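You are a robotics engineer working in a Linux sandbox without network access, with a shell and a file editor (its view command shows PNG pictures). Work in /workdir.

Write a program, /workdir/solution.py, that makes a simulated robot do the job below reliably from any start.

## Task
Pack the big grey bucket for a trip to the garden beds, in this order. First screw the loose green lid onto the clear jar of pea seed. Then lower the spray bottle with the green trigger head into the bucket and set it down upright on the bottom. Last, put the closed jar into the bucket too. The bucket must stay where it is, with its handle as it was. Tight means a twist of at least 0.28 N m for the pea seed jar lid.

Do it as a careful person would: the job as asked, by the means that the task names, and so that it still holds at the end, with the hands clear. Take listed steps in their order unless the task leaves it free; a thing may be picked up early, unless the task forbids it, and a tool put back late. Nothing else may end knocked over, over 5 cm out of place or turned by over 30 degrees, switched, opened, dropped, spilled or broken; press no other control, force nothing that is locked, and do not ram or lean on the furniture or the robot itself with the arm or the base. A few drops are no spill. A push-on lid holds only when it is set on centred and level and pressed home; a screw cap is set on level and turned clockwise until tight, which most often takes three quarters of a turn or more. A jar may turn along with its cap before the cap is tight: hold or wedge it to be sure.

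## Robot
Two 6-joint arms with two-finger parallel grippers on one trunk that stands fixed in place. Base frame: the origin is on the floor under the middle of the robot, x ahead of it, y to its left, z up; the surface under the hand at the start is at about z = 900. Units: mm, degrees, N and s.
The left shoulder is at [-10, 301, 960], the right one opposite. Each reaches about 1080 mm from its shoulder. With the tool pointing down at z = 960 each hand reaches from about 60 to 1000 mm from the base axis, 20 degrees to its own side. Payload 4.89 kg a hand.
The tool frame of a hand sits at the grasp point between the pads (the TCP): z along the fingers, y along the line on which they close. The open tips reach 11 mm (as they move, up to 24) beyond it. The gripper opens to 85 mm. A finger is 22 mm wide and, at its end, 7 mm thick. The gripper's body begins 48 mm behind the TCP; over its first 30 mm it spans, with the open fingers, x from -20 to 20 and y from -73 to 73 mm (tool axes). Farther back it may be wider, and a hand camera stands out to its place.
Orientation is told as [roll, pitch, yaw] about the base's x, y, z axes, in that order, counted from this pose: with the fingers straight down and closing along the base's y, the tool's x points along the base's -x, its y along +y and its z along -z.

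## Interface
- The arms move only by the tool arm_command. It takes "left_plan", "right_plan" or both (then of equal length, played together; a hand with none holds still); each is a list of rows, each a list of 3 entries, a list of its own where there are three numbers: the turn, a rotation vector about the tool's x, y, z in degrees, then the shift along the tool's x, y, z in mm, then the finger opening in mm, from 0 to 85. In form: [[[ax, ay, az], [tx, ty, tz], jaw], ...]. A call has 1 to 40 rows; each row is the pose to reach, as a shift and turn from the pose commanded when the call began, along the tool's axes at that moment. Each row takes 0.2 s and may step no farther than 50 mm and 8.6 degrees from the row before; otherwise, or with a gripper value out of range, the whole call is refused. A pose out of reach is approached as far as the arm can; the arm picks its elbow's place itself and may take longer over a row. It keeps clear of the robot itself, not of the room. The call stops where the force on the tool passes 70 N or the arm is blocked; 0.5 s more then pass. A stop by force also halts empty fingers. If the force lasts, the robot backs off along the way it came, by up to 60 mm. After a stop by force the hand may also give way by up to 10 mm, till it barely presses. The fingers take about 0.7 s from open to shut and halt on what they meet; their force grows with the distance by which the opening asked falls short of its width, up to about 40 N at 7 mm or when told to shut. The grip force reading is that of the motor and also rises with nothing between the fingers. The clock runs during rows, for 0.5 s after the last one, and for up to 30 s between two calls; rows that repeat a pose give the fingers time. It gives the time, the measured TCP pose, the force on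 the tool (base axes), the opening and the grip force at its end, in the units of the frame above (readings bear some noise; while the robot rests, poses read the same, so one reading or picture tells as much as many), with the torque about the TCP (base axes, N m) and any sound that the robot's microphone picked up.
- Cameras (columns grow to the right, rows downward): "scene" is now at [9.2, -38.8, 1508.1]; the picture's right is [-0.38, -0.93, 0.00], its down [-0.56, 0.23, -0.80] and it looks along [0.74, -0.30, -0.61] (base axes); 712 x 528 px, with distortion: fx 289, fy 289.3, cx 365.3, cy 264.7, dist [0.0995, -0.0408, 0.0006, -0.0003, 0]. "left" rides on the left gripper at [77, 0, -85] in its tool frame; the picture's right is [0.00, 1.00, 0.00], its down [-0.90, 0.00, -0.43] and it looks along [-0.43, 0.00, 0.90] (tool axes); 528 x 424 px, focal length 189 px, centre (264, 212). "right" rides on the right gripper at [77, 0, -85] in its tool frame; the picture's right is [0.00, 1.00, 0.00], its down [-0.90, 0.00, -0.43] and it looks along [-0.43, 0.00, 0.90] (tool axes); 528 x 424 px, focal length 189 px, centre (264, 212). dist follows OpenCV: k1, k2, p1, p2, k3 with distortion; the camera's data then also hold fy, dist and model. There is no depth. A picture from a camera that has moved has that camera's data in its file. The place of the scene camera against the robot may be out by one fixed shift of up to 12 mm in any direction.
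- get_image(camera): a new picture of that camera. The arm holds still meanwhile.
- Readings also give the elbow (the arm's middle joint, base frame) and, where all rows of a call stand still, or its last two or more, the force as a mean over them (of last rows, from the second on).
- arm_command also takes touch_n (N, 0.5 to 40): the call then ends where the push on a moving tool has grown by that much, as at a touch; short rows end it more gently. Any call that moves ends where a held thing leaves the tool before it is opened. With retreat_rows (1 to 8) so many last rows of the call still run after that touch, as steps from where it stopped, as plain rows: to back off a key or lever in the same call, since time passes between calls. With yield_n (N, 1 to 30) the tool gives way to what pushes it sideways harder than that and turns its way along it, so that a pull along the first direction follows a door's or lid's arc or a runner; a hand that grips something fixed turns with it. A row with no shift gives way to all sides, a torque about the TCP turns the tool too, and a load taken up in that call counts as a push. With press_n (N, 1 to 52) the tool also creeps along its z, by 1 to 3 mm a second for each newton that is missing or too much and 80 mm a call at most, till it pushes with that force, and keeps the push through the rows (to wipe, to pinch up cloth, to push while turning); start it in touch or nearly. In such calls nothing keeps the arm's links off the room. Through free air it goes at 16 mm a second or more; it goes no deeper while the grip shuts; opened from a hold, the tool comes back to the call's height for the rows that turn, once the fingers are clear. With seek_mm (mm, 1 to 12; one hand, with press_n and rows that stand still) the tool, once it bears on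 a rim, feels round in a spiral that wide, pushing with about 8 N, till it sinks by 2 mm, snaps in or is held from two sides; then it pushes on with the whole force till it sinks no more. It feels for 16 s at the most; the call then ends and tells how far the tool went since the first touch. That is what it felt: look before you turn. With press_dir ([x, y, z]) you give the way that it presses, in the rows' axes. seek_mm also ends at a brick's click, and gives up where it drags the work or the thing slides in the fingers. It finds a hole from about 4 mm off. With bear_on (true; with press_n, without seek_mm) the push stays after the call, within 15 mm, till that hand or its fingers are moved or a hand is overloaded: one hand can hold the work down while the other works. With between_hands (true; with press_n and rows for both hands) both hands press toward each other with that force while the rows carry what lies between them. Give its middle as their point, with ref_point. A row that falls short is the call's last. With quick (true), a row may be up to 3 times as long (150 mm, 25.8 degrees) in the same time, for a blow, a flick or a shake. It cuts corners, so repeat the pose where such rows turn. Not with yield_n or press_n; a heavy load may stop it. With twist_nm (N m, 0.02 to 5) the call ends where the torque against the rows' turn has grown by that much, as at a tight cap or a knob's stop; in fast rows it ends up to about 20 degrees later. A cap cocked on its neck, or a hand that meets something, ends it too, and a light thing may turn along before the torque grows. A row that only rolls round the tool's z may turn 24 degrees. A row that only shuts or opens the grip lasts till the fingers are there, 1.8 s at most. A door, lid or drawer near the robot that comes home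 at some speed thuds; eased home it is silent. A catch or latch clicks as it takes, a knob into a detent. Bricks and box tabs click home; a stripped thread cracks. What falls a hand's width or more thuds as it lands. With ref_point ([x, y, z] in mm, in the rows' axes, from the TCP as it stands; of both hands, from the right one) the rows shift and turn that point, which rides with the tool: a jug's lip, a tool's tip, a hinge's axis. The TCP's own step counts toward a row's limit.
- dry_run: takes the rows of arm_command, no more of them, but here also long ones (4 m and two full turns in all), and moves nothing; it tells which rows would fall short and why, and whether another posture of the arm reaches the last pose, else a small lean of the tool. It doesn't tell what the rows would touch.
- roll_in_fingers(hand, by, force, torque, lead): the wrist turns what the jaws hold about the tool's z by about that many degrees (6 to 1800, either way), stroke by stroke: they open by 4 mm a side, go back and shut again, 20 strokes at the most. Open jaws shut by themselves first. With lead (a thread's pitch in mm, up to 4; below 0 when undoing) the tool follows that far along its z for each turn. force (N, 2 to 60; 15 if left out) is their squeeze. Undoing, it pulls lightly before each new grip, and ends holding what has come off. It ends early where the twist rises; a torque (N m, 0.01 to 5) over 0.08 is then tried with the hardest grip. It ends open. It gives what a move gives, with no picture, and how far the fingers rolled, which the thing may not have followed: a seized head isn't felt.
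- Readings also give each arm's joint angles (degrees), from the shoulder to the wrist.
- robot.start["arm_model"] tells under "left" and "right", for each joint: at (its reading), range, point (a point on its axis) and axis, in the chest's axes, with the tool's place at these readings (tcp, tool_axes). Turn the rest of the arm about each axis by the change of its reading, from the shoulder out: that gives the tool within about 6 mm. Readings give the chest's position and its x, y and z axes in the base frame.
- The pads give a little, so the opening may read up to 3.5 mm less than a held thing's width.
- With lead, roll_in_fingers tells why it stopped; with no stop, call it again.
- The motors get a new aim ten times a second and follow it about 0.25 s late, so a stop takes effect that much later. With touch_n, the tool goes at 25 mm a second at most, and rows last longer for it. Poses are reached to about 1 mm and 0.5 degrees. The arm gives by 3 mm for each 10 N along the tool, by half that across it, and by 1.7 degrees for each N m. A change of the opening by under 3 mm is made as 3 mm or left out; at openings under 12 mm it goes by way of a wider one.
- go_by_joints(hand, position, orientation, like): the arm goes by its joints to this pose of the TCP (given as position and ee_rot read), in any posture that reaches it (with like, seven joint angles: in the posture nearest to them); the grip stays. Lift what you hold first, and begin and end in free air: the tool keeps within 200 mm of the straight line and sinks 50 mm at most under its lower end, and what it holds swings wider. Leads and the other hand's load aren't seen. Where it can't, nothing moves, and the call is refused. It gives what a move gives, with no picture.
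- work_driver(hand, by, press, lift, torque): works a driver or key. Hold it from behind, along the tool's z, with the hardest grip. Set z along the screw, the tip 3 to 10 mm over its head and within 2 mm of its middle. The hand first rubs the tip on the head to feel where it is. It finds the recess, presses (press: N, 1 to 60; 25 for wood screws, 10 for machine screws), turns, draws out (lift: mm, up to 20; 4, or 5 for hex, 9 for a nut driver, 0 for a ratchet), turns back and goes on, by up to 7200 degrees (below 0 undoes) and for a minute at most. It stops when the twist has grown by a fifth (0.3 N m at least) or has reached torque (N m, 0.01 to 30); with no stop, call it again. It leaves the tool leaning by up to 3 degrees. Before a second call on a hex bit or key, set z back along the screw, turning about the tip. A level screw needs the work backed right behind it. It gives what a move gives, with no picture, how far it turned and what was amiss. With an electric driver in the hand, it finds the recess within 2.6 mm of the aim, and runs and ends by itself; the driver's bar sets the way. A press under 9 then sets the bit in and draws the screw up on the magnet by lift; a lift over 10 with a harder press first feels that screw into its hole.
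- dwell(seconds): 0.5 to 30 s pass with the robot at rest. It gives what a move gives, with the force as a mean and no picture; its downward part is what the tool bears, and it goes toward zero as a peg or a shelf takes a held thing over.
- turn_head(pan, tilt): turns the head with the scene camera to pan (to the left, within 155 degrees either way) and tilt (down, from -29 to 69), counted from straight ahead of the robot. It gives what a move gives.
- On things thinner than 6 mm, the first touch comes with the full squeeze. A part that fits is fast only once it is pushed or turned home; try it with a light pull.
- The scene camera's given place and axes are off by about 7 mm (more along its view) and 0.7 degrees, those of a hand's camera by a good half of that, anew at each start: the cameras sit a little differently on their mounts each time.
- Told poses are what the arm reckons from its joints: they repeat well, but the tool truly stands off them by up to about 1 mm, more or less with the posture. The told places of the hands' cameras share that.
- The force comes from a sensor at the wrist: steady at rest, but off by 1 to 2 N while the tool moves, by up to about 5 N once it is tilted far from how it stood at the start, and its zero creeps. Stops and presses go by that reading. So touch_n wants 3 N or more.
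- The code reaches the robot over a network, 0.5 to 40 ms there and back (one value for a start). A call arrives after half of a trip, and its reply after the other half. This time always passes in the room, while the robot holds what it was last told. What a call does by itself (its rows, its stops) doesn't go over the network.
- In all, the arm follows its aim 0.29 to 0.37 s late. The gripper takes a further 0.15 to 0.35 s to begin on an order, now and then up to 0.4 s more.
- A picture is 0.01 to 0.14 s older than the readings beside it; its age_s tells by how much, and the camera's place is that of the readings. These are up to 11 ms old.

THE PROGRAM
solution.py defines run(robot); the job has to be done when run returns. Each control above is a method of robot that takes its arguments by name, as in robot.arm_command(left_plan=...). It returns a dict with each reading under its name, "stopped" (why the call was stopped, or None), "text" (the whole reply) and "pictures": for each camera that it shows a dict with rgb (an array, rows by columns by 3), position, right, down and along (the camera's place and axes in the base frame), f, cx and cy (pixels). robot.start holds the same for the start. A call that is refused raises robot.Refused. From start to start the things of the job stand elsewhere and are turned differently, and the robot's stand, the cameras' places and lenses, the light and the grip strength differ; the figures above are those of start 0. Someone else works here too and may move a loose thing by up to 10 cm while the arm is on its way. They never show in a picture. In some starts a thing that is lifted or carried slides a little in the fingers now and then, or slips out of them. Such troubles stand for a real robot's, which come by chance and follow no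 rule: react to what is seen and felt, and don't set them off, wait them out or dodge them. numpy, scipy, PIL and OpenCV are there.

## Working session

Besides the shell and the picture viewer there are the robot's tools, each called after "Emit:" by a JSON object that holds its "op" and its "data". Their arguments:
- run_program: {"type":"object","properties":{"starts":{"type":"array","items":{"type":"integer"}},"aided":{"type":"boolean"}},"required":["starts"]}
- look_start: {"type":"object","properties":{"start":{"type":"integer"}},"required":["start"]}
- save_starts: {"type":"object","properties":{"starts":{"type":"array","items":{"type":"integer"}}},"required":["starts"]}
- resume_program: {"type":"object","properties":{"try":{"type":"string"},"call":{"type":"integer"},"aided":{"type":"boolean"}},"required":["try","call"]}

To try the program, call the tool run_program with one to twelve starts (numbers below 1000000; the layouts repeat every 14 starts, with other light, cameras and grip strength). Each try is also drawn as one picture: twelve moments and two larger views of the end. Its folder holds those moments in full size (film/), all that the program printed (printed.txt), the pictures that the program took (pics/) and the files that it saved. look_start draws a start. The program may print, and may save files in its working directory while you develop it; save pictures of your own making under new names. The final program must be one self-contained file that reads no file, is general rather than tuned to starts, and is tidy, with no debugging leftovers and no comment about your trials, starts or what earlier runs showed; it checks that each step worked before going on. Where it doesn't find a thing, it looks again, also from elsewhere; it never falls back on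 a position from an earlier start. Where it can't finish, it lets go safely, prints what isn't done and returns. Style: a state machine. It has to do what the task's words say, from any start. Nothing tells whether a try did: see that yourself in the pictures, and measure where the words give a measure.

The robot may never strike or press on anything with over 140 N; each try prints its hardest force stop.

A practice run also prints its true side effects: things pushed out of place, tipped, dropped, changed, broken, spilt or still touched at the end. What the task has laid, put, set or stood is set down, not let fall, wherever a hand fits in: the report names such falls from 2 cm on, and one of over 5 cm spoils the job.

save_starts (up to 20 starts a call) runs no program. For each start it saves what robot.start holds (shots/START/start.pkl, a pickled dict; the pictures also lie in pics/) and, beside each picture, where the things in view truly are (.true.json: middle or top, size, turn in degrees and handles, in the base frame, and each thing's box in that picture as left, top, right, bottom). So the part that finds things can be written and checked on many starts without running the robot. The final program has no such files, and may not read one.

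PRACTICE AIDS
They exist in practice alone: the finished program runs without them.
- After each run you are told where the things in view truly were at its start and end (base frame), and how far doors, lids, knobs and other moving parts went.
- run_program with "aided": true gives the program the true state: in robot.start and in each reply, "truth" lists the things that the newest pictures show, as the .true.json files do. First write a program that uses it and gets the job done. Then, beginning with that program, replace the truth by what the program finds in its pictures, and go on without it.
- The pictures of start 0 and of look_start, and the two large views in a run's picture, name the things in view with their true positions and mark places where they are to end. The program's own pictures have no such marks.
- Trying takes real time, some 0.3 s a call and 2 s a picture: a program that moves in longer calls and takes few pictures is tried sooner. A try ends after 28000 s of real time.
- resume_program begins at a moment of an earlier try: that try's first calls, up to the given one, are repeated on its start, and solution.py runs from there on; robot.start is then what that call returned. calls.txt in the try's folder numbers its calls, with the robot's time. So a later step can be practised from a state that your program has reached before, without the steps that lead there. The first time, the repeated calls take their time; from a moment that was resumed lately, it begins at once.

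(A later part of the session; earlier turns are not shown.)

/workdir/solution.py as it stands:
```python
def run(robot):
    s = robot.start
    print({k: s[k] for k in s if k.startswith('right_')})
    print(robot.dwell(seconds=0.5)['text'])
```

```bash
cd /workdir && cat src/e_hand.py
```

```text
# ---------------------------------------------------------------------------------------------
# Moving
# ---------------------------------------------------------------------------------------------
PARKED = {"left": aim((400.0, 420.0, 1330.0), 0.0), "right": aim((400.0, -450.0, 1330.0), 0.0)}
WRIST_TURNED = aim((540.0, -330.0, 1350.0), 205.0, 89.0, 25.0)


def vantage(target, heading, lean, distance):
    """The aim of an empty hand whose camera sees a target from a distance, clear of the fingers."""
    sight = turn(UP, heading) @ turn((0, 1, 0), -lean - 15.0) @ -UP
    axes = place_of(aim(target, heading, lean)).R @ FINGERS_DOWN
    return aim(target - distance * sight - axes @ CAMERA_ON_TOOL, heading, lean)


class Hand:
    """One arm with its gripper and camera. Both hands share the readings and the places of the things."""

    def __init__(self, robot, side, readings, things):
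        self.robot, self.side, self.readings, self.things = robot, side, readings, things
        self.arm, self.camera = Arm(robot.start, side), Camera(robot.start["pictures"][side])
        self.load, self.flipped, self.opening = NO_LOAD, False, 85.0
        self.trail = []                                  # the way by which the tool went into close quarters

    def reading(self, name):
        return np.asarray(self.readings[f"{self.side}_{name}"], float)

    @property
    def tool(self):
        axes = Rotation.from_euler("xyz", self.reading("ee_rot"), degrees=True).as_matrix() @ FINGERS_DOWN
        return Place(self.reading("position"), axes)

    @property
    def aim(self):
        return aim_of(self.tool.then(self.load.grip.inverse()))

    @property
    def gap(self):
        return float(self.reading("finger_gap"))

    def room(self, aims, load=None, flipped=None):
        return room_along(self.arm, np.asarray(aims), load or self.load, self.things, max(self.gap, self.opening),
                          self.flipped if flipped is None else flipped)

    def look(self):
        reply = self.robot.get_image(camera=self.side)
        self.readings.update(reply)
        return View(reply["pictures"][self.side], self.camera)

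    def command(self, turns, shifts, **options):
        """Plays rows and tells why they were stopped, if they were."""
        rows = [[list(map(float, w)), list(map(float, d)), self.opening] for w, d in zip(turns, shifts)]
        self.readings.update(self.robot.arm_command(**{f"{self.side}_plan": rows}, **options))
        return self.readings["stopped"]

    def keep_still(self, **options):
        return self.command(np.zeros((3, 3)), np.zeros((3, 3)), **options)

    def set_fingers(self, opening):
        self.opening = float(opening)
        self.keep_still()

    def visit(self, tools, **options):
        """Takes the tool through closely spaced places, and tells why it was stopped, if it was."""
        for first in range(0, len(tools), 28):
            rows = tools[first:first + 28] + (tools[-1:] if first + 28 > len(tools) else [])
            relative = self.tool.inverse().then(Place(*map(np.array, zip(*rows))))
            self.trail.append(self.tool)
            stopped = self.command(Rotation.from_matrix(relative.R).as_rotvec(degrees=True), relative.p, **options)
            self.trail += rows[:np.argmin([np.linalg.norm(row.p - self.tool.p) for row in rows])]
            if stopped:
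                return stopped
            if np.linalg.norm(self.tool.p - rows[-1].p) > 8.0:
                raise Trouble(f"the {self.side} arm fell short of its path")
        return None

    def follow(self, waypoints, step=30.0, **options):
        """Goes through aims by steps of so many mm, and tells why it was stopped, if it was."""
        here, waypoints = self.aim, np.array(waypoints, float)
        waypoints[:, 5] -= 360.0 * round((waypoints[0, 5] - here[5]) / 360.0)
        waypoints = np.r_[[here], waypoints]
        legs = np.diff(waypoints, axis=0)
        turns = np.linalg.norm(legs[:, 3:5], axis=1) + np.abs(legs[:, 5])
        shifts = np.linalg.norm(legs[:, :3], axis=1) + np.radians(turns) * np.linalg.norm(self.load.grip.p)
        counts = np.ceil(np.maximum(shifts / step, turns / 5.0) + 1e-6).astype(int)
        tools = place_of(between(waypoints, counts)[1:]).then(self.load.grip)
        return self.visit(list(map(Place, *tools)), **options)

    def move(self, *waypoints, **options):
        stopped = self.follow(waypoints, **options)
        if stopped:
            raise Trouble(f"the {self.side} arm was stopped: {stopped}")

    def withdraw(self):
        """Goes back along the trail."""
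        way, self.trail = self.trail[::-1], []
        kept = [self.tool]
        for place, after in zip(way, way[1:] + [None]):
            leap = kept[-1].inverse().then(after) if after else None
            if not leap or np.linalg.norm(leap.p) > 12.0 or Rotation.from_matrix(leap.R).magnitude() > 0.08:
                kept.append(place)
        stopped = self.visit(kept[1:])
        self.trail = []
        if stopped:
            raise Trouble(f"the {self.side} arm was stopped on its way back: {stopped}")

    def legs_to(self, *goals):
        """The legs of a route round the things to the first of the goals that has room, else to the roomiest."""
        plans = []
        for goal in goals:
            if self.room([goal])[0] > TIGHT:
                plans.append(plan_travel(self.arm, self.aim, goal, self.load, self.things,
                                         max(self.gap, self.opening), self.flipped))
                if plans[-1].room > ROOMY / 2:
                    break
        plan = max(plans, key=lambda p: p.room, default=None)
        if plan is None or plan.room < TIGHT:
            raise Trouble(f"the {self.side} arm has no clear way to go")
        return [leg for leg in zip(plan.path, plan.path[1:]) if np.abs(leg[1] - leg[0]).max() > 0.01]

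    def go(self, leg):
        self.trail = []
        self.move(*leg, step=25.0 if self.load.name else 40.0)
        self.trail = []

    def travel(self, *goals):
        for leg in self.legs_to(*goals):
            self.go(leg)

    def change_posture(self, goal, flipped):
        """Turns the wrist over, high above the table."""
        tool = place_of(goal).then(NO_LOAD.grip)
        angles = Rotation.from_matrix(tool.R @ FINGERS_DOWN).as_euler("xyz", degrees=True)
        self.readings.update(self.robot.go_by_joints(
            hand=self.side, position=tool.p.tolist(), orientation=angles.tolist(),
            like=self.arm.solve(tool, flipped)[0].tolist()))
        self.flipped = bool(self.reading("joint angles")[5] < 0.0)
        if self.flipped != flipped:
            raise Trouble(f"the {self.side} wrist did not turn over")

    def park(self):
        if self.flipped:
            self.travel(WRIST_TURNED)
            self.change_posture(PARKED[self.side], False)
        elif np.abs(self.aim - PARKED[self.side]).max() > 5.0:
            self.travel(PARKED[self.side])
```

```bash
cd /workdir && cat src/f_job.py; cat dev/tail.py; cat dev/build.sh
```

```text
# ---------------------------------------------------------------------------------------------
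# The job
# ---------------------------------------------------------------------------------------------
GRIP_WIDTH = {"lid": 57.0, "jar": 57.0, "bottle": 24.0}
APPROACH_OPENING = {"lid": 78.0, "jar": 78.0, "bottle": 60.0}
HELD_SHAPE = {"lid": LID_SHAPE, "jar": CAPPED_SHAPE, "bottle": HEAD_SHAPE}
LID_SEATED = TABLE + 94.5                                # the height of the lid's lower edge as the thread begins
TIGHT_TWIST = 0.38                                       # N m, with a margin over the 0.28 that is asked
MOST_SETBACKS = 10


class Job:
    """The state machine. Each state is a method that returns the next."""

    def __init__(self, robot):
        self.robot, self.readings, self.things = robot, dict(robot.start), {}
        self.left, self.right = (Hand(robot, side, self.readings, self.things) for side in ("left", "right"))
        self.scene = Camera(robot.start["pictures"]["scene"])
        self.closed, self.calibrated, self.free_torque = False, set(), 0.0

    # ----- finding the things -----
    def find(self, name, view):
        """Looks for a thing near its last place, or all over the table if it has none."""
        finder = {"bucket": find_bucket, "bottle": find_bottle, "lid": find_lid,
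                  "jar": find_closed_jar if self.closed else find_open_jar}[name]
        known = self.things.get(name)
        sighting = finder(view, region(known and known.p), TABLE + (BUCKET_FLOOR if self.packed(name) else 0.0))
        if sighting and known and name != "bottle":
            return sighting._replace(place=Place(sighting.place.p, known.R))
        return sighting

    def packed(self, name):
        return (name != "bucket" and {name, "bucket"} <= self.things.keys()
                and apart(self.things[name].p, self.things["bucket"].p) < BUCKET_FOOT_RADIUS)

    def overviews(self):
        """Pictures of the table, first from the head and then from the raised hands."""
        for pan, tilt in ((-10, 38), (-30, 42), (15, 45)):
            self.robot.turn_head(pan=pan, tilt=tilt)
            yield View(self.robot.get_image(camera="scene")["pictures"]["scene"], self.scene)
        for hand, ys in ((self.left, (330, 100)), (self.right, (-450, -200, 0))):
            for y in ys:
                hand.travel(*(aim((x, y, 1330.0), 0.0, 15.0) for x in (680, 620, 560, 500)))
                view = hand.look()
                if y == ys[-1]:
                    hand.park()
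                yield view

    def vantages(self, hand, name, turned, farther):
        place = self.things[name]
        height, leans, distance = {"lid": (8, (0, 15), 200), "jar": (95, (0, 15), 200),
                                   "bottle": (HEAD_MIDDLE, (20, 35), 190),
                                   "bucket": (BUCKET_HEIGHT, (30, 45), 310)}[name]
        if self.packed(name):
            height, leans, distance = BUCKET_HEIGHT, (5, 20, 35), 150
        return [vantage(place.p + height * UP, hand.arm.bearing(place.p) + turned + aside, lean, distance + more)
                for more in (farther, farther + 70) for aside in (0, 25, -25) for lean in leans]

    def locate(self, hand, name, turned=0.0, farther=0.0):
        """Measures a thing from close by with a hand's camera, following it if it was moved."""
        for aside in (0.0, 30.0, -30.0, 0.0):
            expected = self.things[name]
            hand.travel(*self.vantages(hand, name, turned + aside, farther))
            sighting = self.find(name, hand.look())
            if sighting:
                self.things[name] = sighting.place
                if apart(sighting.place.p, expected.p) < 60.0:
                    return sighting
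        del self.things[name]
        raise Trouble(f"the {name} is not to be seen")

    def confirm(self, name, view):
        """Has a last look at a thing that a hand is about to touch, and gives its place."""
        sighting, expected = self.find(name, view), self.things[name]
        if not sighting:
            raise Trouble(f"the {name} is not in front of the hand")
        self.things[name] = sighting.place
        if apart(sighting.place.p, expected.p) > 12.0 or abs(wrap(sighting.place.heading - expected.heading)) > 10.0:
            raise Moved(f"the {name} is not where it was")
        return sighting.place

    def calibrate_camera(self, hand):
        """Sees the standing jar from several sides and distances to learn how the hand's camera sits."""
        sightings = []
        for turned, farther in ((0, 60), (100, -40), (0, -40), (-100, 20)) * 2:
            latest = self.locate(hand, "jar", turned, farther)
            sightings = [s for s in sightings if apart(s.place.p, latest.place.p) < 15.0] + [latest]
            if len(sightings) == 4:
                calibrate(hand.camera, sightings)
                self.things["jar"] = latest.view.adjust(latest.edges, latest.place, SLIDING, 4.0)
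                self.calibrated.add(hand)
                return
        raise Trouble("the jar does not keep its place")

    # ----- handling -----
    def take(self, hand, load):
        """Grips a standing thing and lifts it clear of the table."""
        name = load.name
        hand.travel(short_of(self.things[name].then(load.grip), STAND_OFF))
        hand.set_fingers(APPROACH_OPENING[name])
        tool = self.confirm(name, hand.look()).then(load.grip)
        hand.move(short_of(tool, 0.7 * STAND_OFF), short_of(tool, 0.0), step=5.0, touch_n=8.0)
        hand.set_fingers(0.0)
        NOTE("grip", hand.gap, hand.reading("wrist_force"), hand.reading("wrist_torque"))
        if abs(hand.gap - GRIP_WIDTH[name]) > 4.0:
            raise Trouble(f"the fingers missed the {name}")
        hand.load, hand.trail = load, []
        hand.move(raised(hand.aim, 25.0), step=8.0)
        hand.trail = []
        self.check_load(hand)

    @staticmethod
    def holds(hand):
        return hand.load.name is not None and abs(hand.gap - GRIP_WIDTH[hand.load.name]) < 6.0

    def check_load(self, hand, view=None):
        """Makes sure that a hand still has its load, notes how it sits in the fingers, and tells how far it slid."""
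        name, grip = hand.load
        view = view or hand.look()
        if not self.holds(hand):
            raise Trouble(f"the {name} slipped out of the fingers")
        sighting = find_in_hand(view, hand.tool, grip, HELD_SHAPE[name],
                                BETWEEN_PADS_AND_TIPPING if name == "lid" else BETWEEN_PADS)
        NOTE("in hand", name, hand, sighting)
        if sighting.support < 0.45:
            return 0.0
        hand.load = Load(name, sighting.place)
        return np.linalg.norm(sighting.place.p - grip.p)

    def set_down(self, hand, path):
        """Lowers the load along a path until the surface at its end bears it, lets go and withdraws."""
        name, floor = hand.load.name, path[-1]
        hand.move(*(step for step in path if step[2] > floor[2] + 35.0), raised(floor, 30.0), step=5.0, touch_n=10.0)
        self.check_load(hand)
        hanging = hand.reading("wrist_force")[2]
        touched = hand.follow([floor, raised(floor, -15.0)], step=2.0, touch_n=4.0)
        NOTE("touch", touched, hand.aim, hanging, hand.reading("wrist_force"))
        if not touched:
            raise Trouble(f"the {name} did not come to stand")
        self.things[name] = standing(*hand.aim[:2], floor[2], hand.aim[5])
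        hand.set_fingers(RELEASE_OPENING[name])
        hand.load = NO_LOAD
        hand.withdraw()

    def stow(self, hand, plan):
        """Carries the load over the rim, planning anew if it slides, and stands it in the bucket."""
        legs = hand.legs_to(plan.path[0])
        while legs:
            hand.go(legs.pop(0))
            if self.check_load(hand) > 5.0:
                plan = plan_lowering(hand.arm, hand.load, self.things, plan.path[0][5])
                NOTE("replan", plan.room, plan.path[0])
                if plan.room < TIGHT:
                    raise Trouble(f"the {hand.load.name} has slid too far in the fingers")
                legs = hand.legs_to(plan.path[0])
        self.set_down(hand, plan.path)

    def free(self, hand):
        """Puts back what a hand holds and takes the hand out of the way."""
        if self.holds(hand):
            hand.withdraw()
            home = aim_of(self.things[hand.load.name])
            hand.travel(raised(home, STAND_OFF))
            self.check_load(hand)
            self.set_down(hand, [raised(home, STAND_OFF), home])
        elif hand.opening < 85.0:
            hand.set_fingers(RELEASE_OPENING.get(hand.load.name, 85.0))
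        hand.load = NO_LOAD
        hand.withdraw()
        if hand.aim[2] < TABLE + BUCKET_HEIGHT:
            hand.travel(*(raised(hand.aim, by) for by in (200.0, 150.0, 100.0, 50.0, 0.0)))
        hand.set_fingers(85.0)
        hand.park()

    def twist(self):
        """The clockwise torque of the left hand about the lid's axis, in N m."""
        hand = self.left
        lever = (hand.tool.p - hand.aim[:3]) / 1000.0
        return (hand.reading("wrist_torque") + np.cross(lever, hand.reading("wrist_force")))[2] - self.free_torque

    def stroke(self):
        """The headings between which the left hand can turn the lid clockwise without meeting anything."""
        hand = self.left
        above = aim(at_height(self.things["jar"].p, LID_SEATED), hand.aim[5])
        wrist = hand.arm.solve(place_of(above).then(hand.load.grip), False)[0][6]
        headings = above[5] - wrist + np.arange(165.0, -166.0, -5.0)
        tools = place_of(aim(above[:3], headings[:, None])).then(hand.load.grip)
        others = {name: self.things[name] for name in ("bucket", "bottle")}
        clear = hand.arm.room(tools, others, hand.gap)[:, 0] > 12.0
        runs = [list(run) for free, run in itertools.groupby(range(len(clear)), clear.__getitem__) if free]
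        longest = max(runs, key=len, default=[])
        if len(longest) < 6:
            raise Trouble("there is no room to turn the lid")
        return headings[longest[0]], headings[longest[-1]]

    # ----- states -----
    def survey(self):
        self.left.park()
        self.right.park()
        missing = [name for name in ("bucket", "bottle", "jar", "lid")[:3 if self.closed else 4]
                   if name not in self.things]
        for view in self.overviews() if missing else ():
            for name in list(missing):
                sighting = self.find(name, view)
                if sighting:
                    self.things[name] = sighting.place
                    missing.remove(name)
            if not missing:
                break
        if missing:
            raise Trouble("not found: " + ", ".join(missing))
        return self.measure

    def measure(self):
        hand = self.right
        if hand not in self.calibrated:
            self.calibrate_camera(hand)
        self.locate(hand, "bucket")
        self.locate(hand, "bottle")
        if not self.closed:
            hand.park()
            if self.left not in self.calibrated:
                self.calibrate_camera(self.left)
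            return self.take_lid
        return self.pack_bottle if not self.packed("bottle") else self.pack_jar if not self.packed("jar") else self.inspect

    def take_lid(self):
        hand = self.left
        lid = self.locate(hand, "lid").place
        path = np.array([raised(aim_of(lid), by) for by in (10.0, 40.0, STAND_OFF)])
        loads = [Load("lid", grip_at(LID_GRIP, heading - lid.heading)) for heading in (0, -20, 20, -40, 40, -60, 60, -80, 80)]
        self.take(hand, max(loads, key=lambda load: min(hand.room(path, load).min(), 20.0)))
        hand.travel(*(raised(hand.aim, by) for by in (80.0, 40.0, 0.0)))
        return self.hold_jar

    def hold_jar(self):
        hand = self.right
        others = {name: self.things[name] for name in ("bucket", "bottle")}

        def approach(heading):
            return np.array([aim(at_height(self.things["jar"].p - back * toward(heading), TABLE + up),
                                 heading + 180.0, 89.0, heading) for back, up in ((100, 150), (70, 59), (0, 59))])

        def room(heading):
            path = raised(between(approach(heading), (3, 3)), 10.0)
            return min(room_along(hand.arm, path, NO_LOAD, others, 85.0, True).min(), 35.0)

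        heading = max((30, 40, 20, 50, 10, 60, 0, 70, 80), key=room)
        NOTE("hold", heading, room(heading))
        if room(heading) < TIGHT:
            raise Trouble("there is no room to hold the jar")
        if not hand.flipped:
            hand.change_posture(WRIST_TURNED, True)
        hand.travel(approach(heading)[0])
        self.confirm("jar", hand.look())
        hand.move(approach(heading)[1], step=20.0)
        hand.move(approach(heading)[2], step=5.0, touch_n=6.0)
        hand.set_fingers(0.0)
        if abs(hand.gap - 2.0 * JAR_RADIUS) > 4.0:
            raise Trouble("the fingers missed the jar")
        return self.seat_lid

    def seat_lid(self):
        hand = self.left
        self.check_load(hand)
        heading = self.stroke()[0]
        hand.travel(aim(at_height(self.things["jar"].p, LID_SEATED + 55.0), heading))
        view = hand.look()
        self.check_load(hand, view)
        seat = aim(at_height(self.confirm("jar", view).p, LID_SEATED), heading)
        hand.move(raised(seat, 22.0), step=10.0)
        self.check_load(hand)
        hand.move(raised(seat, 18.0), step=10.0)
        self.free_torque += self.twist()
        touched = hand.follow([raised(seat, -10.0)], step=2.0, touch_n=4.0)
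        NOTE("seat", touched, hand.aim, hand.reading("wrist_force"))
        if touched and hand.aim[2] > LID_SEATED + 4.0:
            hand.keep_still(press_n=8.0, press_dir=(-UP @ hand.tool.R).tolist(), seek_mm=5.0)
            NOTE("seek", hand.aim, hand.reading("wrist_force"))
        if not (touched and self.holds(hand)) or hand.aim[2] > LID_SEATED + 4.0:
            raise Trouble("the lid did not go over the jar's neck")
        return self.screw_lid

    def screw_lid(self):
        hand = self.left
        first, last = self.stroke()
        height, turned, used = hand.tool.p[2], 0.0, 0.0
        for _ in range(30):
            twist = -self.twist()
            NOTE("twist", turned, twist, hand.aim[2], hand.tool.p[2] - height, self.right.reading("wrist_torque")[2])
            if twist > TIGHT_TWIST or turned > 900.0 or not self.holds(hand):
                break
            if used > first - last - 10.0:
                hand.set_fingers(RELEASE_OPENING["lid"])
                hand.move(hand.aim, hand.aim + (0, 0, 0, 0, 0, used))
                hand.set_fingers(0.0)
                used = 0.0
            before, tool = hand.aim, hand.tool
            axis, count = -UP @ tool.R, int(min(first - last - used, 90.0) // 5.0)
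            hand.command(np.outer(5.0 * np.arange(1, count + 1), axis), np.zeros((count, 3)),
                         ref_point=tool.local(before[:3]).tolist(), press_dir=axis.tolist(), press_n=6.0,
                         twist_nm=float(np.clip(TIGHT_TWIST + 0.04 - twist, 0.1, TIGHT_TWIST)))
            step = wrap(before[5] - hand.aim[5])
            turned, used = turned + step, used + step
        if twist < TIGHT_TWIST or turned < 120.0:
            hand.move(hand.aim, hand.aim + (0, 0, 0, 0, 0, used))
            hand.trail = []
            hand.move(raised(hand.aim, 30.0), step=3.0, touch_n=15.0)
            hand.trail = []
            raise Trouble("the lid's thread did not take")
        self.closed = True
        del self.things["lid"]
        hand.set_fingers(RELEASE_OPENING["lid"])
        hand.load = NO_LOAD
        hand.move(raised(hand.aim, STAND_OFF), step=15.0)
        hand.trail = []
        return self.leave_jar

    def leave_jar(self):
        self.free(self.left)
        self.free(self.right)
        return self.measure

    def pack_bottle(self):
        hand = self.right
        bottle = self.things["bottle"]
        across = wrap(2.0 * (bottle.heading + 90.0 - hand.arm.bearing(bottle.p))) / 2.0
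        self.locate(hand, "bottle", np.clip(across, -55.0, 55.0))
        plan = max((plan_head_grip(hand.arm, self.things, side, camera) for side in (0, 180) for camera in (0, 180)),
                   key=lambda p: p.room)
        NOTE("plan", plan.room, plan.path[0], short_of(plan.load.grip, 0.0))
        self.take(hand, plan.load)
        self.stow(hand, plan)
        hand.set_fingers(85.0)
        self.locate(hand, "bottle")
        if not self.packed("bottle"):
            raise Trouble("the bottle does not stand in the bucket")
        return self.pack_jar

    def pack_jar(self):
        load = Load("jar", grip_at(JAR_GRIP))
        plans = {hand: plan_lowering(hand.arm, load, self.things) for hand in (self.right, self.left)}
        hand = self.right if plans[self.right].room > plans[self.left].room - 2.0 else self.left
        NOTE("plan", hand.side, plans[hand].room, plans[hand].path[0])
        if plans[hand].room < TIGHT:
            raise Trouble("there is no room for the jar beside the bottle")
        (self.left if hand is self.right else self.right).park()
        jar = self.locate(hand, "jar").place

        def room(heading):
            return min(hand.room([raised(aim(jar.p, heading), by) for by in (0, 30, 60, 90)], load).min(), ROOMY)

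        heading = max(hand.arm.bearing(jar.p) + np.array([0, 30, -30, 60, -60, 90, -90]), key=room)
        self.things["jar"] = standing(*jar.p, heading)
        self.take(hand, load)
        self.stow(hand, plans[hand])
        hand.set_fingers(85.0)
        self.locate(hand, "jar")
        return self.inspect

    def inspect(self):
        self.left.park()
        self.locate(self.right, "bottle")
        if not (self.packed("bottle") and self.packed("jar")):
            raise Trouble("bottle and jar do not both stand in the bucket")
        self.right.park()
        print("Done: the lid is tight, and the bottle and the jar stand in the bucket.")
        return None

    def recover(self):
        self.free(self.left)
        self.free(self.right)
        for name in [name for name in self.things if name != "bucket" and not self.packed(name)]:
            del self.things[name]
        return self.survey

    def give_up(self):
        for hand in (self.left, self.right):
            try:
                self.free(hand)
            except (Trouble, self.robot.Refused) as trouble:
                print(f"give_up: {trouble}")
        steps = {"screwing the lid on": self.closed, "packing the bottle": self.packed("bottle"),
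                 "packing the jar": self.packed("jar"), "the last check": False}
        print("Not done: " + ", ".join(step for step, done in steps.items() if not done))
        return None

    def run(self):
        state, setbacks = self.survey, 0
        while state:
            NOTE("state", state.__name__, self)
            try:
                state = state()
            except (Trouble, self.robot.Refused) as trouble:
                print(f"{state.__name__}: {trouble}")
                setbacks += 1
                if setbacks > MOST_SETBACKS:
                    state = self.give_up
                elif not isinstance(trouble, Moved):
                    state = self.recover


def run(robot):
    Job(robot).run()


# ===== development harness =====
import pickle, traceback
np.set_printoptions(suppress=True, linewidth=220, precision=1)
_NAMES = {'pea seed jar': 'jar', 'pea seed jar lid': 'lid', 'plant mister': 'bottle', 'bucket': 'bucket'}
_say = print
def print(*a):
    with open('log.txt', 'a') as f: _say(*a, file=f)
class _Spy:
    def __init__(s, robot):
        s._r = robot; s.start = robot.start; s.Refused = robot.Refused; s.truth = {}; s.shots = []; s.n = 0; s.state = ''; s.job = None; s.last = dict(robot.start)
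        s._take(robot.start)
    def _take(s, rep):
        s.last.update(rep); s.fresh = set()
        for t in rep.get('truth') or []:
            if isinstance(t, dict) and t.get('yaw') is not None and t['name'] in _NAMES: s.truth[_NAMES[t['name']]] = t; s.fresh.add(_NAMES[t['name']])
    def __getattr__(s, name):
        f = getattr(s._r, name)
        def g(**kw):
            rep = f(**kw); s.n += 1; s._take(rep)
            if name == 'get_image':
                pic = dict(rep['pictures'][kw['camera']]); j = s.job
                hand = {'left': j.left, 'right': j.right}.get(kw['camera'])
                cam = hand.camera if hand else j.scene
                pic.update(cam=kw['camera'], state=s.state, n=s.n, truth={k: s.truth[k] for k in s.fresh}, offset=cam.offset.copy(), white=cam.white.copy(),
                           things={k: tuple(v) for k, v in j.things.items()}, readings={k: v for k, v in s.last.items() if k.startswith(('left_', 'right_'))},
                           load=hand and (hand.load.name, tuple(hand.load.grip)))
                s.shots.append(pic)
            else:
                known = ('time_s','left_','right_','chest','head pan','left joints','right joints')
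                extra = [l[:200] for l in rep['text'].split('\n') if l.strip() and not l.startswith(known)]
                extra = [l[:100] for l in extra]
                if extra: print('   #%d' % s.n, name, extra)
            return rep
        return g
def _true(name):
    t = _S.truth.get(name)
    if not t: return None
    c = np.array(t['centre'], float); h = t['yaw']
    if name == 'bottle': h = wrap(h + 180); c = c - 10 * toward(h)
    return np.r_[c[:2], t['foot_top_z'][0], h, t['tilt']]
def _fmt(x):
    if isinstance(x, Sighting): return f'<{aim_of(x.place)} sup {x.support:.2f}>'
    if isinstance(x, (float, np.floating)): return f'{x:.2f}'
    if isinstance(x, str): return x[:60]
    return str(x)
def NOTE(tag, *a):
    if tag == 'state':
        _S.state = a[0]
        print(f'== {a[0]} #{_S.n} t={_S.last.get("time_s")}')
    elif tag == 'in hand':
        name, hand, s = a
        seen = aim_of(hand.tool.then(s.place.inverse()))
        print(f'   [{len(_S.shots)-1}] in hand {name} gap {hand.gap} F {hand.reading("finger_force")} {hand.reading("wrist_force")} believed {hand.aim} seen {seen} sup {s.support:.2f} true {_true(name)}')
    else: print('  ', tag, *map(_fmt, a))
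_find = Job.find
def _spied_find(self, name, view, *a, **k):
    s = _find(self, name, view, *a, **k); t = _true(name)
    if s is None: print(f'   [{len(_S.shots)-1}] {name} NOT FOUND true {t}')
    else: print(f'   [{len(_S.shots)-1}] {name} {np.r_[s.place.p[:2], s.place.heading]} sup {s.support:.2f}', '' if t is None else f'err {np.r_[s.place.p[:2] - t[:2], wrap(s.place.heading - t[3]) if name == "bottle" else 0]}')
    return s
Job.find = _spied_find
def run(robot):
    global _S
    _S = _Spy(robot); job = _S.job = Job(_S)
    try: job.run()
    except Exception: print(traceback.format_exc()[-900:]); _say(_S.state, traceback.format_exc()[-150:])
    pickle.dump(_S.shots, open('shots.pkl', 'wb'))
#!/bin/bash
cd /workdir; if [ "$1" = dev ]; then cat src/*.py dev/tail.py > solution.py; else cat src/*.py > solution.py; fi; python3 -c "import ast;ast.parse(open('/workdir/solution.py').read())"; wc -l solution.py
```

```bash
cd /workdir && cat dev/lib.py dev/stub.py dev/both.sh dev/mont.py; ls runs | tail -30
```

```text
import sys,pickle,json,time,glob; sys.path.insert(0,'/workdir/dev')
from mont import mont
for _f in sorted(glob.glob('/workdir/src/*.py')): exec(compile(open(_f).read(),_f,'exec'))
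np.set_printoptions(suppress=True,linewidth=200,precision=1)
def start_of(s): return pickle.load(open(f'/workdir/shots/{s}/start.pkl','rb'))
def layout(s):
    T={}
    for f in glob.glob(f'/workdir/shots/{s}/pics/*.true.json'):
        for t in json.load(open(f))['things']:
            if t.get('yaw') is not None: T[t['name']]=t
    b=T['plant mister']; h=b['yaw']+180; c=np.array(b['centre'][:2])-10*toward(h)[:2]
    return dict(jar=standing(*T['pea seed jar']['centre'][:2]),bucket=standing(*T['bucket']['centre'][:2]),bottle=standing(*c,TABLE,wrap(h)))
def viewof(p):
    c=Camera.__new__(Camera); c.offset=p['offset']; c.white=p['white']; return View(p,c)
def toolof(p):
    r=p['readings']; h=p['cam']
    return Place(np.array(r[h+'_position']),Rotation.from_euler('xyz',r[h+'_ee_rot'],degrees=True).as_matrix()@FINGERS_DOWN)
def shots(run): return pickle.load(open(f'/workdir/runs/{run}/shots.pkl','rb'))
def true_bottle(t):
    h=t['yaw']+180; c=np.array(t['centre'])-10*toward(h); return standing(c[0],c[1],t['foot_top_z'][0],h)
def crop(v,shape,place,edges=None,size=260,half=None,gain=200):
    o=v.outline(shape,place); c=(o.pixels.min(0)+o.pixels.max(0))/2; half=half or max(20,np.ptp(o.pixels,axis=0).max()*0.75); k=size/(2*half)
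    M=np.array([[k,0,size/2-k*c[0]],[0,k,size/2-k*c[1]]])
    im=cv2.warpAffine((np.clip(v.rgb[...,::-1]*gain,0,255)).astype(np.uint8),M,(size,size),flags=cv2.INTER_CUBIC)
    for q in o.pixels: cv2.circle(im,tuple(np.round(M@[*q,1]).astype(int)),0,(255,0,255),-1)
    if edges is not None:
        for q in edges.pixels: cv2.circle(im,tuple(np.round(M@[*q,1]).astype(int)),0,(0,255,255),-1)
    return im
"""Kinematic stand-in for the robot with perfect sight: checks the planning only."""
exec(open('/workdir/dev/lib.py').read())
import traceback
LIDS=dict(enumerate([(600,180),(600,180),(650,230),(600,180),(600,230),(600,230),(600,280),(650,280),(600,180),(550,230),(550,280),(550,230),(600,180),(550,280)]))
class Refused(Exception): pass
class Fake:
    Refused=Refused
    def __init__(s,start,T):
        s.start=start; s.T=T; s.n=0; s.t=0; s.job=None; s.worst={}
        s.arm={h:Arm(start,h) for h in ('left','right')}; s.flip=dict(left=False,right=False); s.gap=dict(left=85.,right=85.)
        s.tool={h:Place(np.array(start[h+'_position']),Rotation.from_euler('xyz',start[h+'_ee_rot'],degrees=True).as_matrix()@FINGERS_DOWN) for h in s.arm}
        s.held=dict(left=None,right=None); s.twist=0; s.turned=0
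    def rep(s,stopped=None):
        r=dict(stopped=stopped,text='',pictures=s.start['pictures']); s.n+=1
        for h,t in s.tool.items():
            r[h+'_position']=t.p.tolist(); r[h+'_ee_rot']=Rotation.from_matrix(t.R@FINGERS_DOWN).as_euler('xyz',degrees=True).tolist()
            r[h+'_finger_gap']=s.gap[h]; r[h+'_joint angles']=s.arm[h].solve(t,s.flip[h])[0].tolist()
            r[h+'_wrist_torque']=[0,0,s.twist*(1 if h=='right' else -1)]; r[h+'_wrist_force']=[0,0,0]
        return r
    def get_image(s,camera): return s.rep()
    def turn_head(s,**k): return s.rep()
    def go_by_joints(s,hand,position,orientation,like):
        s.tool[hand]=Place(np.array(position),Rotation.from_euler('xyz',orientation,degrees=True).as_matrix()@FINGERS_DOWN); s.flip[hand]=like[5]<0; return s.rep()
    def arm_command(s,left_plan=None,right_plan=None,**k):
        h='left' if left_plan else 'right'; rows=left_plan or right_plan; t0=s.tool[h]; assert len(rows)<=40
        pw=np.zeros(3); pd=np.zeros(3); q0=s.arm[h].solve(t0,s.flip[h])[0]
        for w,d,g in rows:
            assert np.linalg.norm(np.subtract(d,pd))<=50 and np.linalg.norm(np.subtract(w,pw))<=8.6,(w,pw,d,pd); pw,pd=w,d; s.t+=0.2
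            t=t0.then(Place(np.array(d),turn(w,1.0))); q,spare,_=s.arm[h].solve(t,s.flip[h])
            if spare<0 or abs(q[6])>175 or abs(q[6]-q0[6])>90: return s.rep()
            q0=q; s.tool[h]=t
            if s.held[h]:
                name,grip=s.held[h]; s.T[name]=t.then(grip.inverse())
                if 'twist_nm' in k:
                    s.turned+=5; s.tool[h]=Place(t.p-UP*0.06,t.R); t0=Place(t0.p-UP*0.06,t0.R)
                    if s.turned>=265: s.twist=0.5; s.T['lid']=standing(*s.T['jar'].p[:2],991.6); return s.rep('the torque grew')
                elif 'touch_n' in k:
                    floor=994.5 if name=='lid' and apart(s.T['lid'].p,s.T['jar'].p)<30 else 904 if apart(s.T[name].p,s.T['bucket'].p)<100 else 900
                    if s.T[name].p[2]<floor+0.5: return s.rep('touch')
            if g>0: s.gap[h]=g; s.held[h]=None
            elif s.gap[h] not in (57.,24.,67.6):
                name=min([n for n in s.T if n!='bucket'],key=lambda n:apart(s.T[n].p,t.p)+(0 if n!='lid' else 5 if h=='right' or s.twist else -5))
                if s.flip[h]: s.gap[h]=67.6
                else: s.gap[h]=24. if name=='bottle' else 57.; s.held[h]=(name,s.T[name].inverse().then(t))
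                if name=='jar' and not s.flip[h]: s.T.pop('lid',None)
        return s.rep()
def NOTE(tag,*a):
    if tag=='state': F.state=a[0]
    if tag=='plan': F.plans.append([round(float(x),1) if isinstance(x,float) else x for x in a if not isinstance(x,np.ndarray)])
    if VERBOSE and tag not in('in hand','twist'): print('  ',tag,*[x for x in a if not isinstance(x,Job)])
def _find(self,name,view,*a,**k):
    P=F.T[name]; return Sighting(standing(*P.p,P.heading if name=='bottle' else self.things[name].heading if name in self.things else 0),1.0,view,None)
Job.find=_find
View.__init__=lambda s,p,c: None
View.adjust=lambda s,e,p,f,k: p
View.fit=lambda s,sh,g,*a: Sighting(g,1.0,s,None)
Camera.__init__=lambda s,p: None
def calibrate(*a): pass
def find_in_hand(view,tool,grip,*a): return Sighting(grip,1.0,view,None)
def trial(s,jitter=0,seed=0,verbose=False):
    global F,VERBOSE; VERBOSE=verbose
    T=layout(s); T['lid']=standing(*LIDS.get(s%14,(600,180))); rng=np.random.default_rng(seed*100+s); what=''
    if jitter:
        R=dict(jar=34,lid=29,bottle=57,bucket=150)
        while True:
            n=rng.choice(['jar','bottle','lid','jar','bottle','bucket'][:5+(jitter>1)]); d=rng.uniform(50,100)*toward(rng.uniform(0,360)); p=T[n].p+d
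            if p[0]>385 and all(apart(p,T[m].p)>R[n]+R[m]+25 for m in T if m!=n): break
        T[n]=standing(*p,T[n].heading+rng.uniform(-40,40)); what=f'{n} {p[:2]}'
    F=Fake(start_of(s),T); F.plans=[]; job=Job(F); t=time.time()
    global print
    F.said=[]; _p=print; print=lambda *a,**k: (F.said.append(' '.join(map(str,a))), verbose and _p(*a))
    try: job.run(); res=' | '.join(F.said[:4])[:300] if not verbose and len(F.said)>1 else ''
    except Exception: res=F.state+' '+' '.join(l.strip() for l in traceback.format_exc().split('\n')[-14:] if l.startswith(('    self','    hand','Trouble','Ass','    sight')))[-260:] if not verbose else traceback.format_exc()
    print=_p
    print(s,seed,what,'calls',F.n,'cpu',round(time.time()-t),F.plans,res,flush=True)
if __name__=='__main__':
    if len(sys.argv)>4: trial(*map(int,sys.argv[1:4]),True)
    else:
        for seed in range(int(sys.argv[3])):
            for s in range(int(sys.argv[1]),14,2): trial(s,int(sys.argv[2]),seed)
#!/bin/bash
cd /workdir; (OMP_NUM_THREADS=1 python3 dev/stub.py 0 $1 $2 > /tmp/o0 2>&1 & OMP_NUM_THREADS=1 python3 dev/stub.py 1 $1 $2 > /tmp/o1 2>&1; wait); cat /tmp/o0 /tmp/o1
import sys,cv2,numpy as np,pickle
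def mont(ims,cols=3,out='/tmp/a.png',scale=1):
    h=max(i.shape[0] for i in ims); w=max(i.shape[1] for i in ims)
    ims=[cv2.copyMakeBorder(i,0,h-i.shape[0],0,w-i.shape[1],cv2.BORDER_CONSTANT) for i in ims]
    while len(ims)%cols: ims.append(np.zeros_like(ims[0]))
    m=np.vstack([np.hstack(ims[i:i+cols]) for i in range(0,len(ims),cols)])
    if scale!=1: m=cv2.resize(m,None,fx=scale,fy=scale,interpolation=cv2.INTER_CUBIC if scale>1 else cv2.INTER_AREA)
    cv2.imwrite(out,m)
if __name__=='__main__':
    S=pickle.load(open(sys.argv[1]+'/shots.pkl','rb'))
    idx=[int(a) for a in sys.argv[2].split(',')]
    mont([S[i]['rgb'][...,::-1] for i in idx],int(sys.argv[3]) if len(sys.argv)>3 else 3,scale=float(sys.argv[4]) if len(sys.argv)>4 else 1)
008_start44
008_start48
008_start53
008_start8
009_start3
010_start3
011_start0
011_start1
011_start2
011_start5
011_start7
011_start8
012_start0
013_start10
014_start1
014_start2
014_start4
015_start14
015_start15
015_start17
015_start19
015_start20
015_start21
015_start22
015_start23
015_start24
015_start25
015_start26
015_start27
016_start14
```

```bash
cd /workdir && cat runs/015_start24/log.txt | cut -c1-230
```

```text
== survey #0 t=0.0
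   [0] bucket [729.5  59.7   0. ] sup 0.86 err [-9.5  3.7  0. ]
   [0] bottle [ 512.9 -357.    36.2] sup 1.00 err [ 7.2 -7.4  2.2]
   [0] jar [450.2  -9.8   0. ] sup 1.00 err [-1.8  1.2  0. ]
   [0] lid [547.  283.9   0. ] sup 0.94 
== measure #4 t=6.2
   [1] jar [458.7  -9.4   0. ] sup 1.00 err [6.7 1.6 0. ]
   [2] jar [449.6  -5.    0. ] sup 0.99 err [-2.4  6.   0. ]
   [3] jar [458.3  -8.6   0. ] sup 1.00 err [6.3 2.4 0. ]
   [4] jar [452.6 -16.8   0. ] sup 1.00 err [ 0.6 -5.8  0. ]
   [5] bucket [739.1  53.6   0. ] sup 0.73 err [ 0.1 -2.4  0. ]
   [6] bottle [ 506.1 -350.    34.2] sup 0.62 err [ 0.4 -0.4  0.2]
   [7] jar [452.   -7.7   0. ] sup 1.00 err [0.  3.3 0. ]
   [8] jar [450.8 -11.6   0. ] sup 1.00 err [-1.2 -0.6  0. ]
   [9] jar [451.7  -7.4   0. ] sup 1.00 err [-0.3  3.6  0. ]
   [10] jar [455.3  -8.9   0. ] sup 1.00 err [3.3 2.1 0. ]
== take_lid #28 t=62.3
   [11] lid [551.3 281.2   0. ] sup 0.92 err [1.3 1.2 0. ]
   [12] lid [550.9 281.2   0. ] sup 0.87 err [0.9 1.2 0. ]
   grip 57.50 [ 0.5 -0.3  0.4] [0.1 0.1 0. ]
   [13] in hand lid gap 57.5 F 37.7 [ 0.3  0.  -0.4] believed [551.3 281.  924.9   0.1  -0.1   0. ] seen [550.9 282.1 924.3   0.1   0.5   0. ] sup 0.86 true [550. 281. 925. -90.   0.]
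   #40 arm_command ['stopped in row 6 (left hand): the held thing left the tool; the commanded pose is now the measured o']
take_lid: the left arm was stopped: stopped in row 6 (left hand): the held thing left the tool; the commanded pose is now the measured one
== recover #40 t=84.3
== survey #46 t=95.3
   [14] bottle [ 512.9 -357.    36.2] sup 1.00 err [ 7.2 -7.4  2.2]
   [14] jar [450.2  -9.8   0. ] sup 1.00 err [-1.8  1.2  0. ]
   [14] lid [548.  271.5   0. ] sup 0.96 err [-3.   3.5  0. ]
== measure #48 t=96.3
   [15] bucket [739.7  53.4   0. ] sup 0.71 err [ 0.7 -2.6  0. ]
   [16] bottle [ 505.6 -349.9   34.3] sup 0.65 err [-0.1 -0.4  0.3]
== take_lid #53 t=106.7
   [17] lid [552.1 269.    0. ] sup 0.92 err [1.1 1.  0. ]
   [18] lid [551.7 269.2   0. ] sup 0.84 err [0.7 1.2 0. ]
   grip 56.70 [-0.2 -0.1  2.6] [ 0. -0.  0.]
   [19] in hand lid gap 56.7 F 37.1 [ 0.3 -0.1 -0.9] believed [551.8 268.8 924.6   0.1  -0.2   0.3] seen [551.6 269.9 924.    0.1   0.7   0.3] sup 0.84 true [551. 269. 924. -80.   0.]
== hold_jar #63 t=122.2
   hold 30 35.00
   [20] jar [451.1 -11.6   0. ] sup 0.77 err [-0.9 -0.6  0. ]
== seat_lid #69 t=137.0
   [21] in hand lid gap 56.7 F 37.6 [-0.2 -0.5  0.3] believed [ 551.8  269.6 1003.8    0.2    1.     0.3] seen [ 551.4  269.8 1003.8    0.2    1.6    0.3] sup 0.83 true [ 551.  268. 1004.  -80.    1.]
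   [22] in hand lid gap 56.4 F 35.1 [-0.2  0.  -0.2] believed [ 451.4  -11.3 1049.2   -0.    -0.   130.1] seen [ 452.6   -9.5 1059.9    0.8    0.7  130.1] sup 0.72 true [ 453.  -11. 1060.   52.    1.]
   [22] jar [452.6  -9.2   0. ] sup 0.69 err [0.6 1.8 0. ]
   [23] in hand lid gap 56.4 F 34.7 [ 0.  -0.2  0.2] believed [ 452.6   -9.2 1016.3    0.2   -0.2  130.1] seen [ 453.    -9.7 1020.8   -0.3   -0.6  130.1] sup 0.70 true [ 452.  -11. 1021.   52.    0.]
   #78 arm_command ['stopped in row 12 (left hand): the force on the tool changed by as much as was asked; the commanded ']
   seat stopped in row 12 (left hand): the force on the tool changed [452.7  -9.5 994.5  -0.1   0.2 130.1] [ 0.7 -0.3  0.3]
== screw_lid #78 t=152.9
   twist 0.00 0.02 994.49 0.00 0.15
   #79 arm_command ['stopped in row 14 (left hand): the torque grew by the amount asked; the commanded pose is now the me']
   twist 58.40 0.34 993.90 -0.60 0.51
   #80 arm_command ['stopped in row 2 (left hand): the torque grew by the amount asked; the commanded pose is now the mea']
   twist 59.80 0.47 993.80 -0.70 0.64
screw_lid: the lid's thread did not take
== recover #82 t=163.4
   [24] in hand lid gap 56.4 F 34.8 [-0.5 -0.3  0.4] believed [551.4 268.9 960.   -0.2  -0.4  -0.1] seen [551.3 270.6 959.6  -0.2   0.7  -0.1] sup 0.72 true [550. 269. 960. -78.   0.]
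   [25] in hand lid gap 56.4 F 35.3 [ 0.4 -0.3  0.5] believed [552.  269.4 931.    0.2   0.2  -0.1] seen [552.  269.5 931.    0.2   0.3  -0.1] sup 0.71 true [551. 268. 931. -78.   1.]
   #89 arm_command ['stopped in row 12 (left hand): the force on the tool changed by as much as was asked; the commanded ']
   touch stopped in row 12 (left hand): the force on the tool changed [551.9 269.4 911.1   0.2   0.3  -0.1] 0.50 [0.5 0.1 0.9]
== survey #100 t=203.6
   [26] bottle [ 512.9 -357.    36.1] sup 1.00 err [ 7.2 -7.4  2.1]
   [26] jar [449.9  -9.9   0. ] sup 1.00 err [-2.1  1.1  0. ]
   [26] lid [548.5 271.9   0. ] sup 0.96 err [-2.5  3.9  0. ]
== measure #102 t=204.6
   [27] bucket [739.3  53.5   0. ] sup 0.70 err [ 0.3 -2.5  0. ]
   [28] bottle [ 505.7 -350.2   34.3] sup 0.67 err [ 0.  -0.6  0.3]
== take_lid #107 t=215.1
   [29] lid [552.2 269.6   0. ] sup 0.93 err [1.2 1.6 0. ]
   [30] lid [552.  269.4   0. ] sup 0.85 err [1.  1.4 0. ]
   grip 56.70 [-0.1  0.   0.2] [0. 0. 0.]
   [31] in hand lid gap 56.7 F 37.2 [-0.1 -0.1 -0.1] believed [552.5 269.8 924.3   0.2   0.    0.3] seen [552.5 270.5 924.1   0.2   0.1   0.3] sup 0.84 true [551. 269. 925. -79.   0.]
== hold_jar #117 t=230.5
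   hold 30 35.00
   [32] jar [450.6 -11.3   0. ] sup 0.76 err [-1.4 -0.3  0. ]
== seat_lid #123 t=245.3
   [33] in hand lid gap 56.7 F 37.6 [-0.4 -0.4 -0.5] believed [ 552.3  270.5 1004.3    0.2    0.1    0.3] seen [ 552.2  270.6 1004.1    0.2    0.5    0.3] sup 0.86 true [ 551.  269. 1005.  -79.    0.]
   [34] in hand lid gap 56.7 F 37.4 [-0.3  0.1 -0.1] believed [ 450.5  -11.3 1049.3    0.2   -0.1  130.1] seen [ 452.    -9.8 1049.4    0.4    0.1  130.1] sup 0.88 true [ 451.  -11. 1049.   51.    1.]
   [34] jar [452.2  -8.2   0. ] sup 0.62 err [1.2 1.8 0. ]
   [35] in hand lid gap 56.7 F 37.0 [ 0.3 -0.3  0.3] believed [ 452.4   -7.4 1017.1   -0.    -0.3  130.2] seen [ 452.5   -7.8 1016.8    1.4    0.9  130.2] sup 0.77 true [ 452.   -9. 1017.   51.    0.]
   #132 arm_command ['stopped in row 11 (left hand): the force on the tool changed by as much as was asked; the commanded ']
   seat stopped in row 11 (left hand): the force on the tool changed [452.4  -8.9 993.8   0.2   0.3 130.3] [-0.3 -0.4 -0.3]
== screw_lid #132 t=261.0
   twist 0.00 -0.01 993.79 0.00 0.14
   twist 89.48 -0.05 992.70 -1.10 0.09
   twist 179.79 -0.04 991.80 -2.00 0.10
   #135 arm_command ['stopped in row 18 (left hand): the torque grew by the amount asked; the commanded pose is now the me']
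   twist 263.59 0.35 990.89 -2.90 0.54
   #136 arm_command ['stopped in row 3 (left hand): the torque grew by the amount asked; the commanded pose is now the mea']
   twist 265.69 0.51 990.89 -2.90 0.77
== leave_jar #138 t=278.3
== measure #149 t=305.3
   [36] bucket [739.1  53.5   0. ] sup 0.74 err [ 0.1 -2.5  0. ]
   [37] bottle [ 505.7 -349.6   34.3] sup 0.89 err [-0.1 -0.   0.3]
== pack_bottle #153 t=312.3
   [38] bottle [ 505.7 -349.1   34.5] sup 0.99 err [0.  0.5 0.5]
   plan 13.76 [ 676.5   10.6 1191.     0.    -0.1   40.9] [   0.     0.   205.     0.   -32.9 -180. ]
   [39] bottle [ 506.3 -349.8   34.4] sup 0.98 err [ 0.6 -0.2  0.4]
   grip 23.50 [-0.6 -1.6  2.3] [0.1 0.1 0. ]
   [40] in hand bottle gap 23.5 F 37.8 [-0.3 -0.8 -3.4] believed [ 505.3 -350.1  924.4   -0.2    0.1   34.7] seen [ 505.4 -349.8  924.5   -0.2    0.1   34.7] sup 0.78 true [ 505.8 -349.7  924.    35.     0. ]
   [41] in hand bottle gap 23.5 F 38.0 [-0.3 -1.  -3.1] believed [ 438.6 -361.3 1270.4   -0.2    0.1   34.7] seen [ 438.5 -361.  1264.4   -0.2    0.1   34.7] sup 0.76 true [ 437.8 -360.7 1263.    35.     0. ]
   replan 13.76 [ 671.3   13.9 1191.     0.    -0.    46.4]
   [42] in hand bottle gap 24.0 F 37.7 [-0.7 -0.9 -2.8] believed [ 672.9   13.5 1191.7    0.1   -0.2   46.1] seen [ 671.9   12.1 1181.8    0.1   -0.2   46.1] sup 0.61 true [ 675.1   15.8 1181.    46.     4. ]
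   replan 13.83 [ 661.    13.2 1191.     0.    -0.    43.3]
   [43] in hand bottle gap 24.0 F 38.1 [-0.3 -0.5 -3.1] believed [ 660.3   13.2 1191.7    0.     0.1   43.7] seen [ 660.3   13.2 1191.6    0.     0.1   43.7] sup 0.61 true [ 663.8   16.1 1191.    44.     4. ]
   [44] in hand bottle gap 24.0 F 38.5 [-0.4 -0.9 -2.4] believed [782.2  42.4 933.7   0.3  -0.3  43.1] seen [782.1  42.7 933.5   0.3  -0.3  43.1] sup 0.71 true [785.7  46.2 933.   43.    4. ]
   #174 arm_command ['stopped in row 20 (right hand): the force on the tool changed by as much as was asked; the commanded']
   touch stopped in row 20 (right hand): the force on the tool change [781.   39.8 904.3  -0.3  -0.1  43.6] -2.40 [-0.3 -0.6 -0.4]
   [45] bottle [790.4  48.5  44.4] sup 0.86 err [-0.4 -0.5  0.4]
== pack_jar #181 t=389.8
   plan right 18.19 [ 690.6   21.3 1200.3    8.9  -12.7  220.7]
   [46] jar [452.5 -10.1   0. ] sup 0.86 err [-0.5 -0.1  0. ]
   [47] jar [452.2 -10.3  46.2] sup 0.93 err [-0.8 -0.3  0. ]
   grip 56.70 [ 0.1 -0.5  1. ] [ 0.1 -0.   0. ]
   [48] in hand jar gap 56.7 F 37.7 [ 0.  -0.4 -1.7] believed [452.5 -10.7 925.    0.1  -0.2  46.1] seen [451.3 -10.9 926.    0.1  -0.2  46.1] sup 0.89 true [452. -10. 925. 100.   0.]
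   [49] in hand jar gap 56.7 F 37.5 [-0.2 -0.1 -1.2] believed [ 393.2  -72.1 1269.8   -0.1    0.1   46.1] seen [ 393.1  -72.2 1269.5   -0.1    0.1   46.1] sup 0.84 true [ 394.  -72. 1268.  100.    0.]
   [50] in hand jar gap 56.7 F 37.7 [-0.6 -0.7 -0.6] believed [ 596.7  -45.8 1270.6    8.9  -12.9 -139.4] seen [ 596.5  -44.2 1270.6    8.9  -12.9 -139.4] sup 0.84 true [ 583.  -54. 1257.  -85.   16.]
   [51] in hand jar gap 56.7 F 37.9 [-0.4 -0.7 -0.3] believed [ 690.4   21.6 1199.6    9.   -12.4 -139.4] seen [ 690.5   21.  1199.3    9.   -12.4 -139.4] sup 0.83 true [ 678.   12. 1186.  -85.   16.]
   [52] in hand jar gap 56.7 F 38.1 [-0.2 -0.3 -0.7] believed [ 699.9   36.   934.     0.1   -0.3 -139.4] seen [ 700.6   36.4  934.4    0.1   -0.3 -139.4] sup 0.76 true [698.  35. 933. -86.   1.]
   #204 arm_command ['stopped in row 19 (right hand): the force on the tool changed by as much as was asked; the commanded']
   touch stopped in row 19 (right hand): the force on the tool change [ 699.6   36.3  904.7    0.1    0.2 -139.4] -0.70 [ 0.2 -0.3  0.4]
   [53] jar [ 698.7   35.4 -139.4] sup 0.78 err [0.7 0.4 0. ]
== inspect #211 t=464.7
   [54] bottle [790.6  48.9  44.2] sup 0.85 err [-0.2 -0.2  0.2]
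Done: the lid is tight, and the bottle and the jar stand in the bucket.
```

```bash
cd /workdir && grep -h -A40 "== screw_lid" runs/015_start14/log.txt | grep -v arm_command | cut -c1-160 | head -50; for r in runs/015_start*; do echo $r $(grep -h "^   twist" $r/log.txt | tail -3 | awk '{printf "%s:%s(%s) ", $2,$3,$6}'); done
```

```text
== screw_lid #52 t=110.3
   twist 0.00 0.03 996.50 0.00 0.37
   twist 89.80 -0.05 994.31 -2.20 0.21
   twist 179.70 -0.05 993.11 -3.40 0.22
   twist 269.20 -0.28 992.12 -4.40 0.07
   twist 286.70 0.00 991.92 -4.60 0.29
   twist 287.80 -0.12 991.92 -4.60 0.17
   twist 288.90 0.09 992.12 -4.40 0.38
   twist 290.20 -0.15 992.12 -4.40 0.22
   twist 291.00 -0.04 992.02 -4.50 0.26
   twist 292.20 -0.07 992.02 -4.50 0.20
   twist 293.00 -0.05 991.92 -4.60 0.28
   twist 294.00 0.01 991.82 -4.70 0.27
   twist 295.20 -0.06 991.82 -4.70 0.22
   twist 296.30 -0.05 991.82 -4.70 0.23
   twist 298.00 0.33 991.82 -4.70 0.59
   twist 298.80 -0.20 991.82 -4.70 0.03
   twist 300.00 0.10 991.82 -4.70 0.37
   twist 301.00 -0.05 991.82 -4.70 0.22
   twist 302.10 -0.04 991.82 -4.70 0.22
   twist 304.20 0.46 991.62 -4.90 0.81
== leave_jar #73 t=142.0
leave_jar: row 1 steps farther than a row can; nothing moved
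== recover #79 t=157.7
== survey #86 t=171.0
runs/015_start14 301.00:-0.05(0.22) 302.10:-0.04(0.22) 304.20:0.46(0.81)
runs/015_start15 89.60:-0.06(0.20) 179.70:-0.06(0.22) 263.70:0.43(0.72)
runs/015_start17 249.80:-0.22(-0.24) 259.39:0.22(0.12) 261.59:0.47(0.51)
runs/015_start19 90.01:-0.03(0.63) 179.71:-0.04(0.62) 261.41:0.43(1.10)
runs/015_start20 179.79:-0.05(0.05) 261.49:0.37(0.48) 263.50:0.52(0.65)
runs/015_start21 179.70:-0.05(-0.06) 262.79:0.22(0.13) 264.19:0.50(0.45)
runs/015_start22 179.60:-0.02(-0.23) 264.50:0.36(0.13) 266.50:0.46(0.19)
runs/015_start23
runs/015_start24 179.79:-0.04(0.10) 263.59:0.35(0.54) 265.69:0.51(0.77)
runs/015_start25 179.70:-0.05(0.15) 262.10:0.32(0.55) 263.30:0.50(0.73)
runs/015_start26 179.70:-0.05(-0.45) 261.70:0.32(-0.04) 263.20:0.52(0.16)
runs/015_start27 179.70:-0.06(0.18) 260.70:0.36(0.58) 263.10:0.50(0.71)
```

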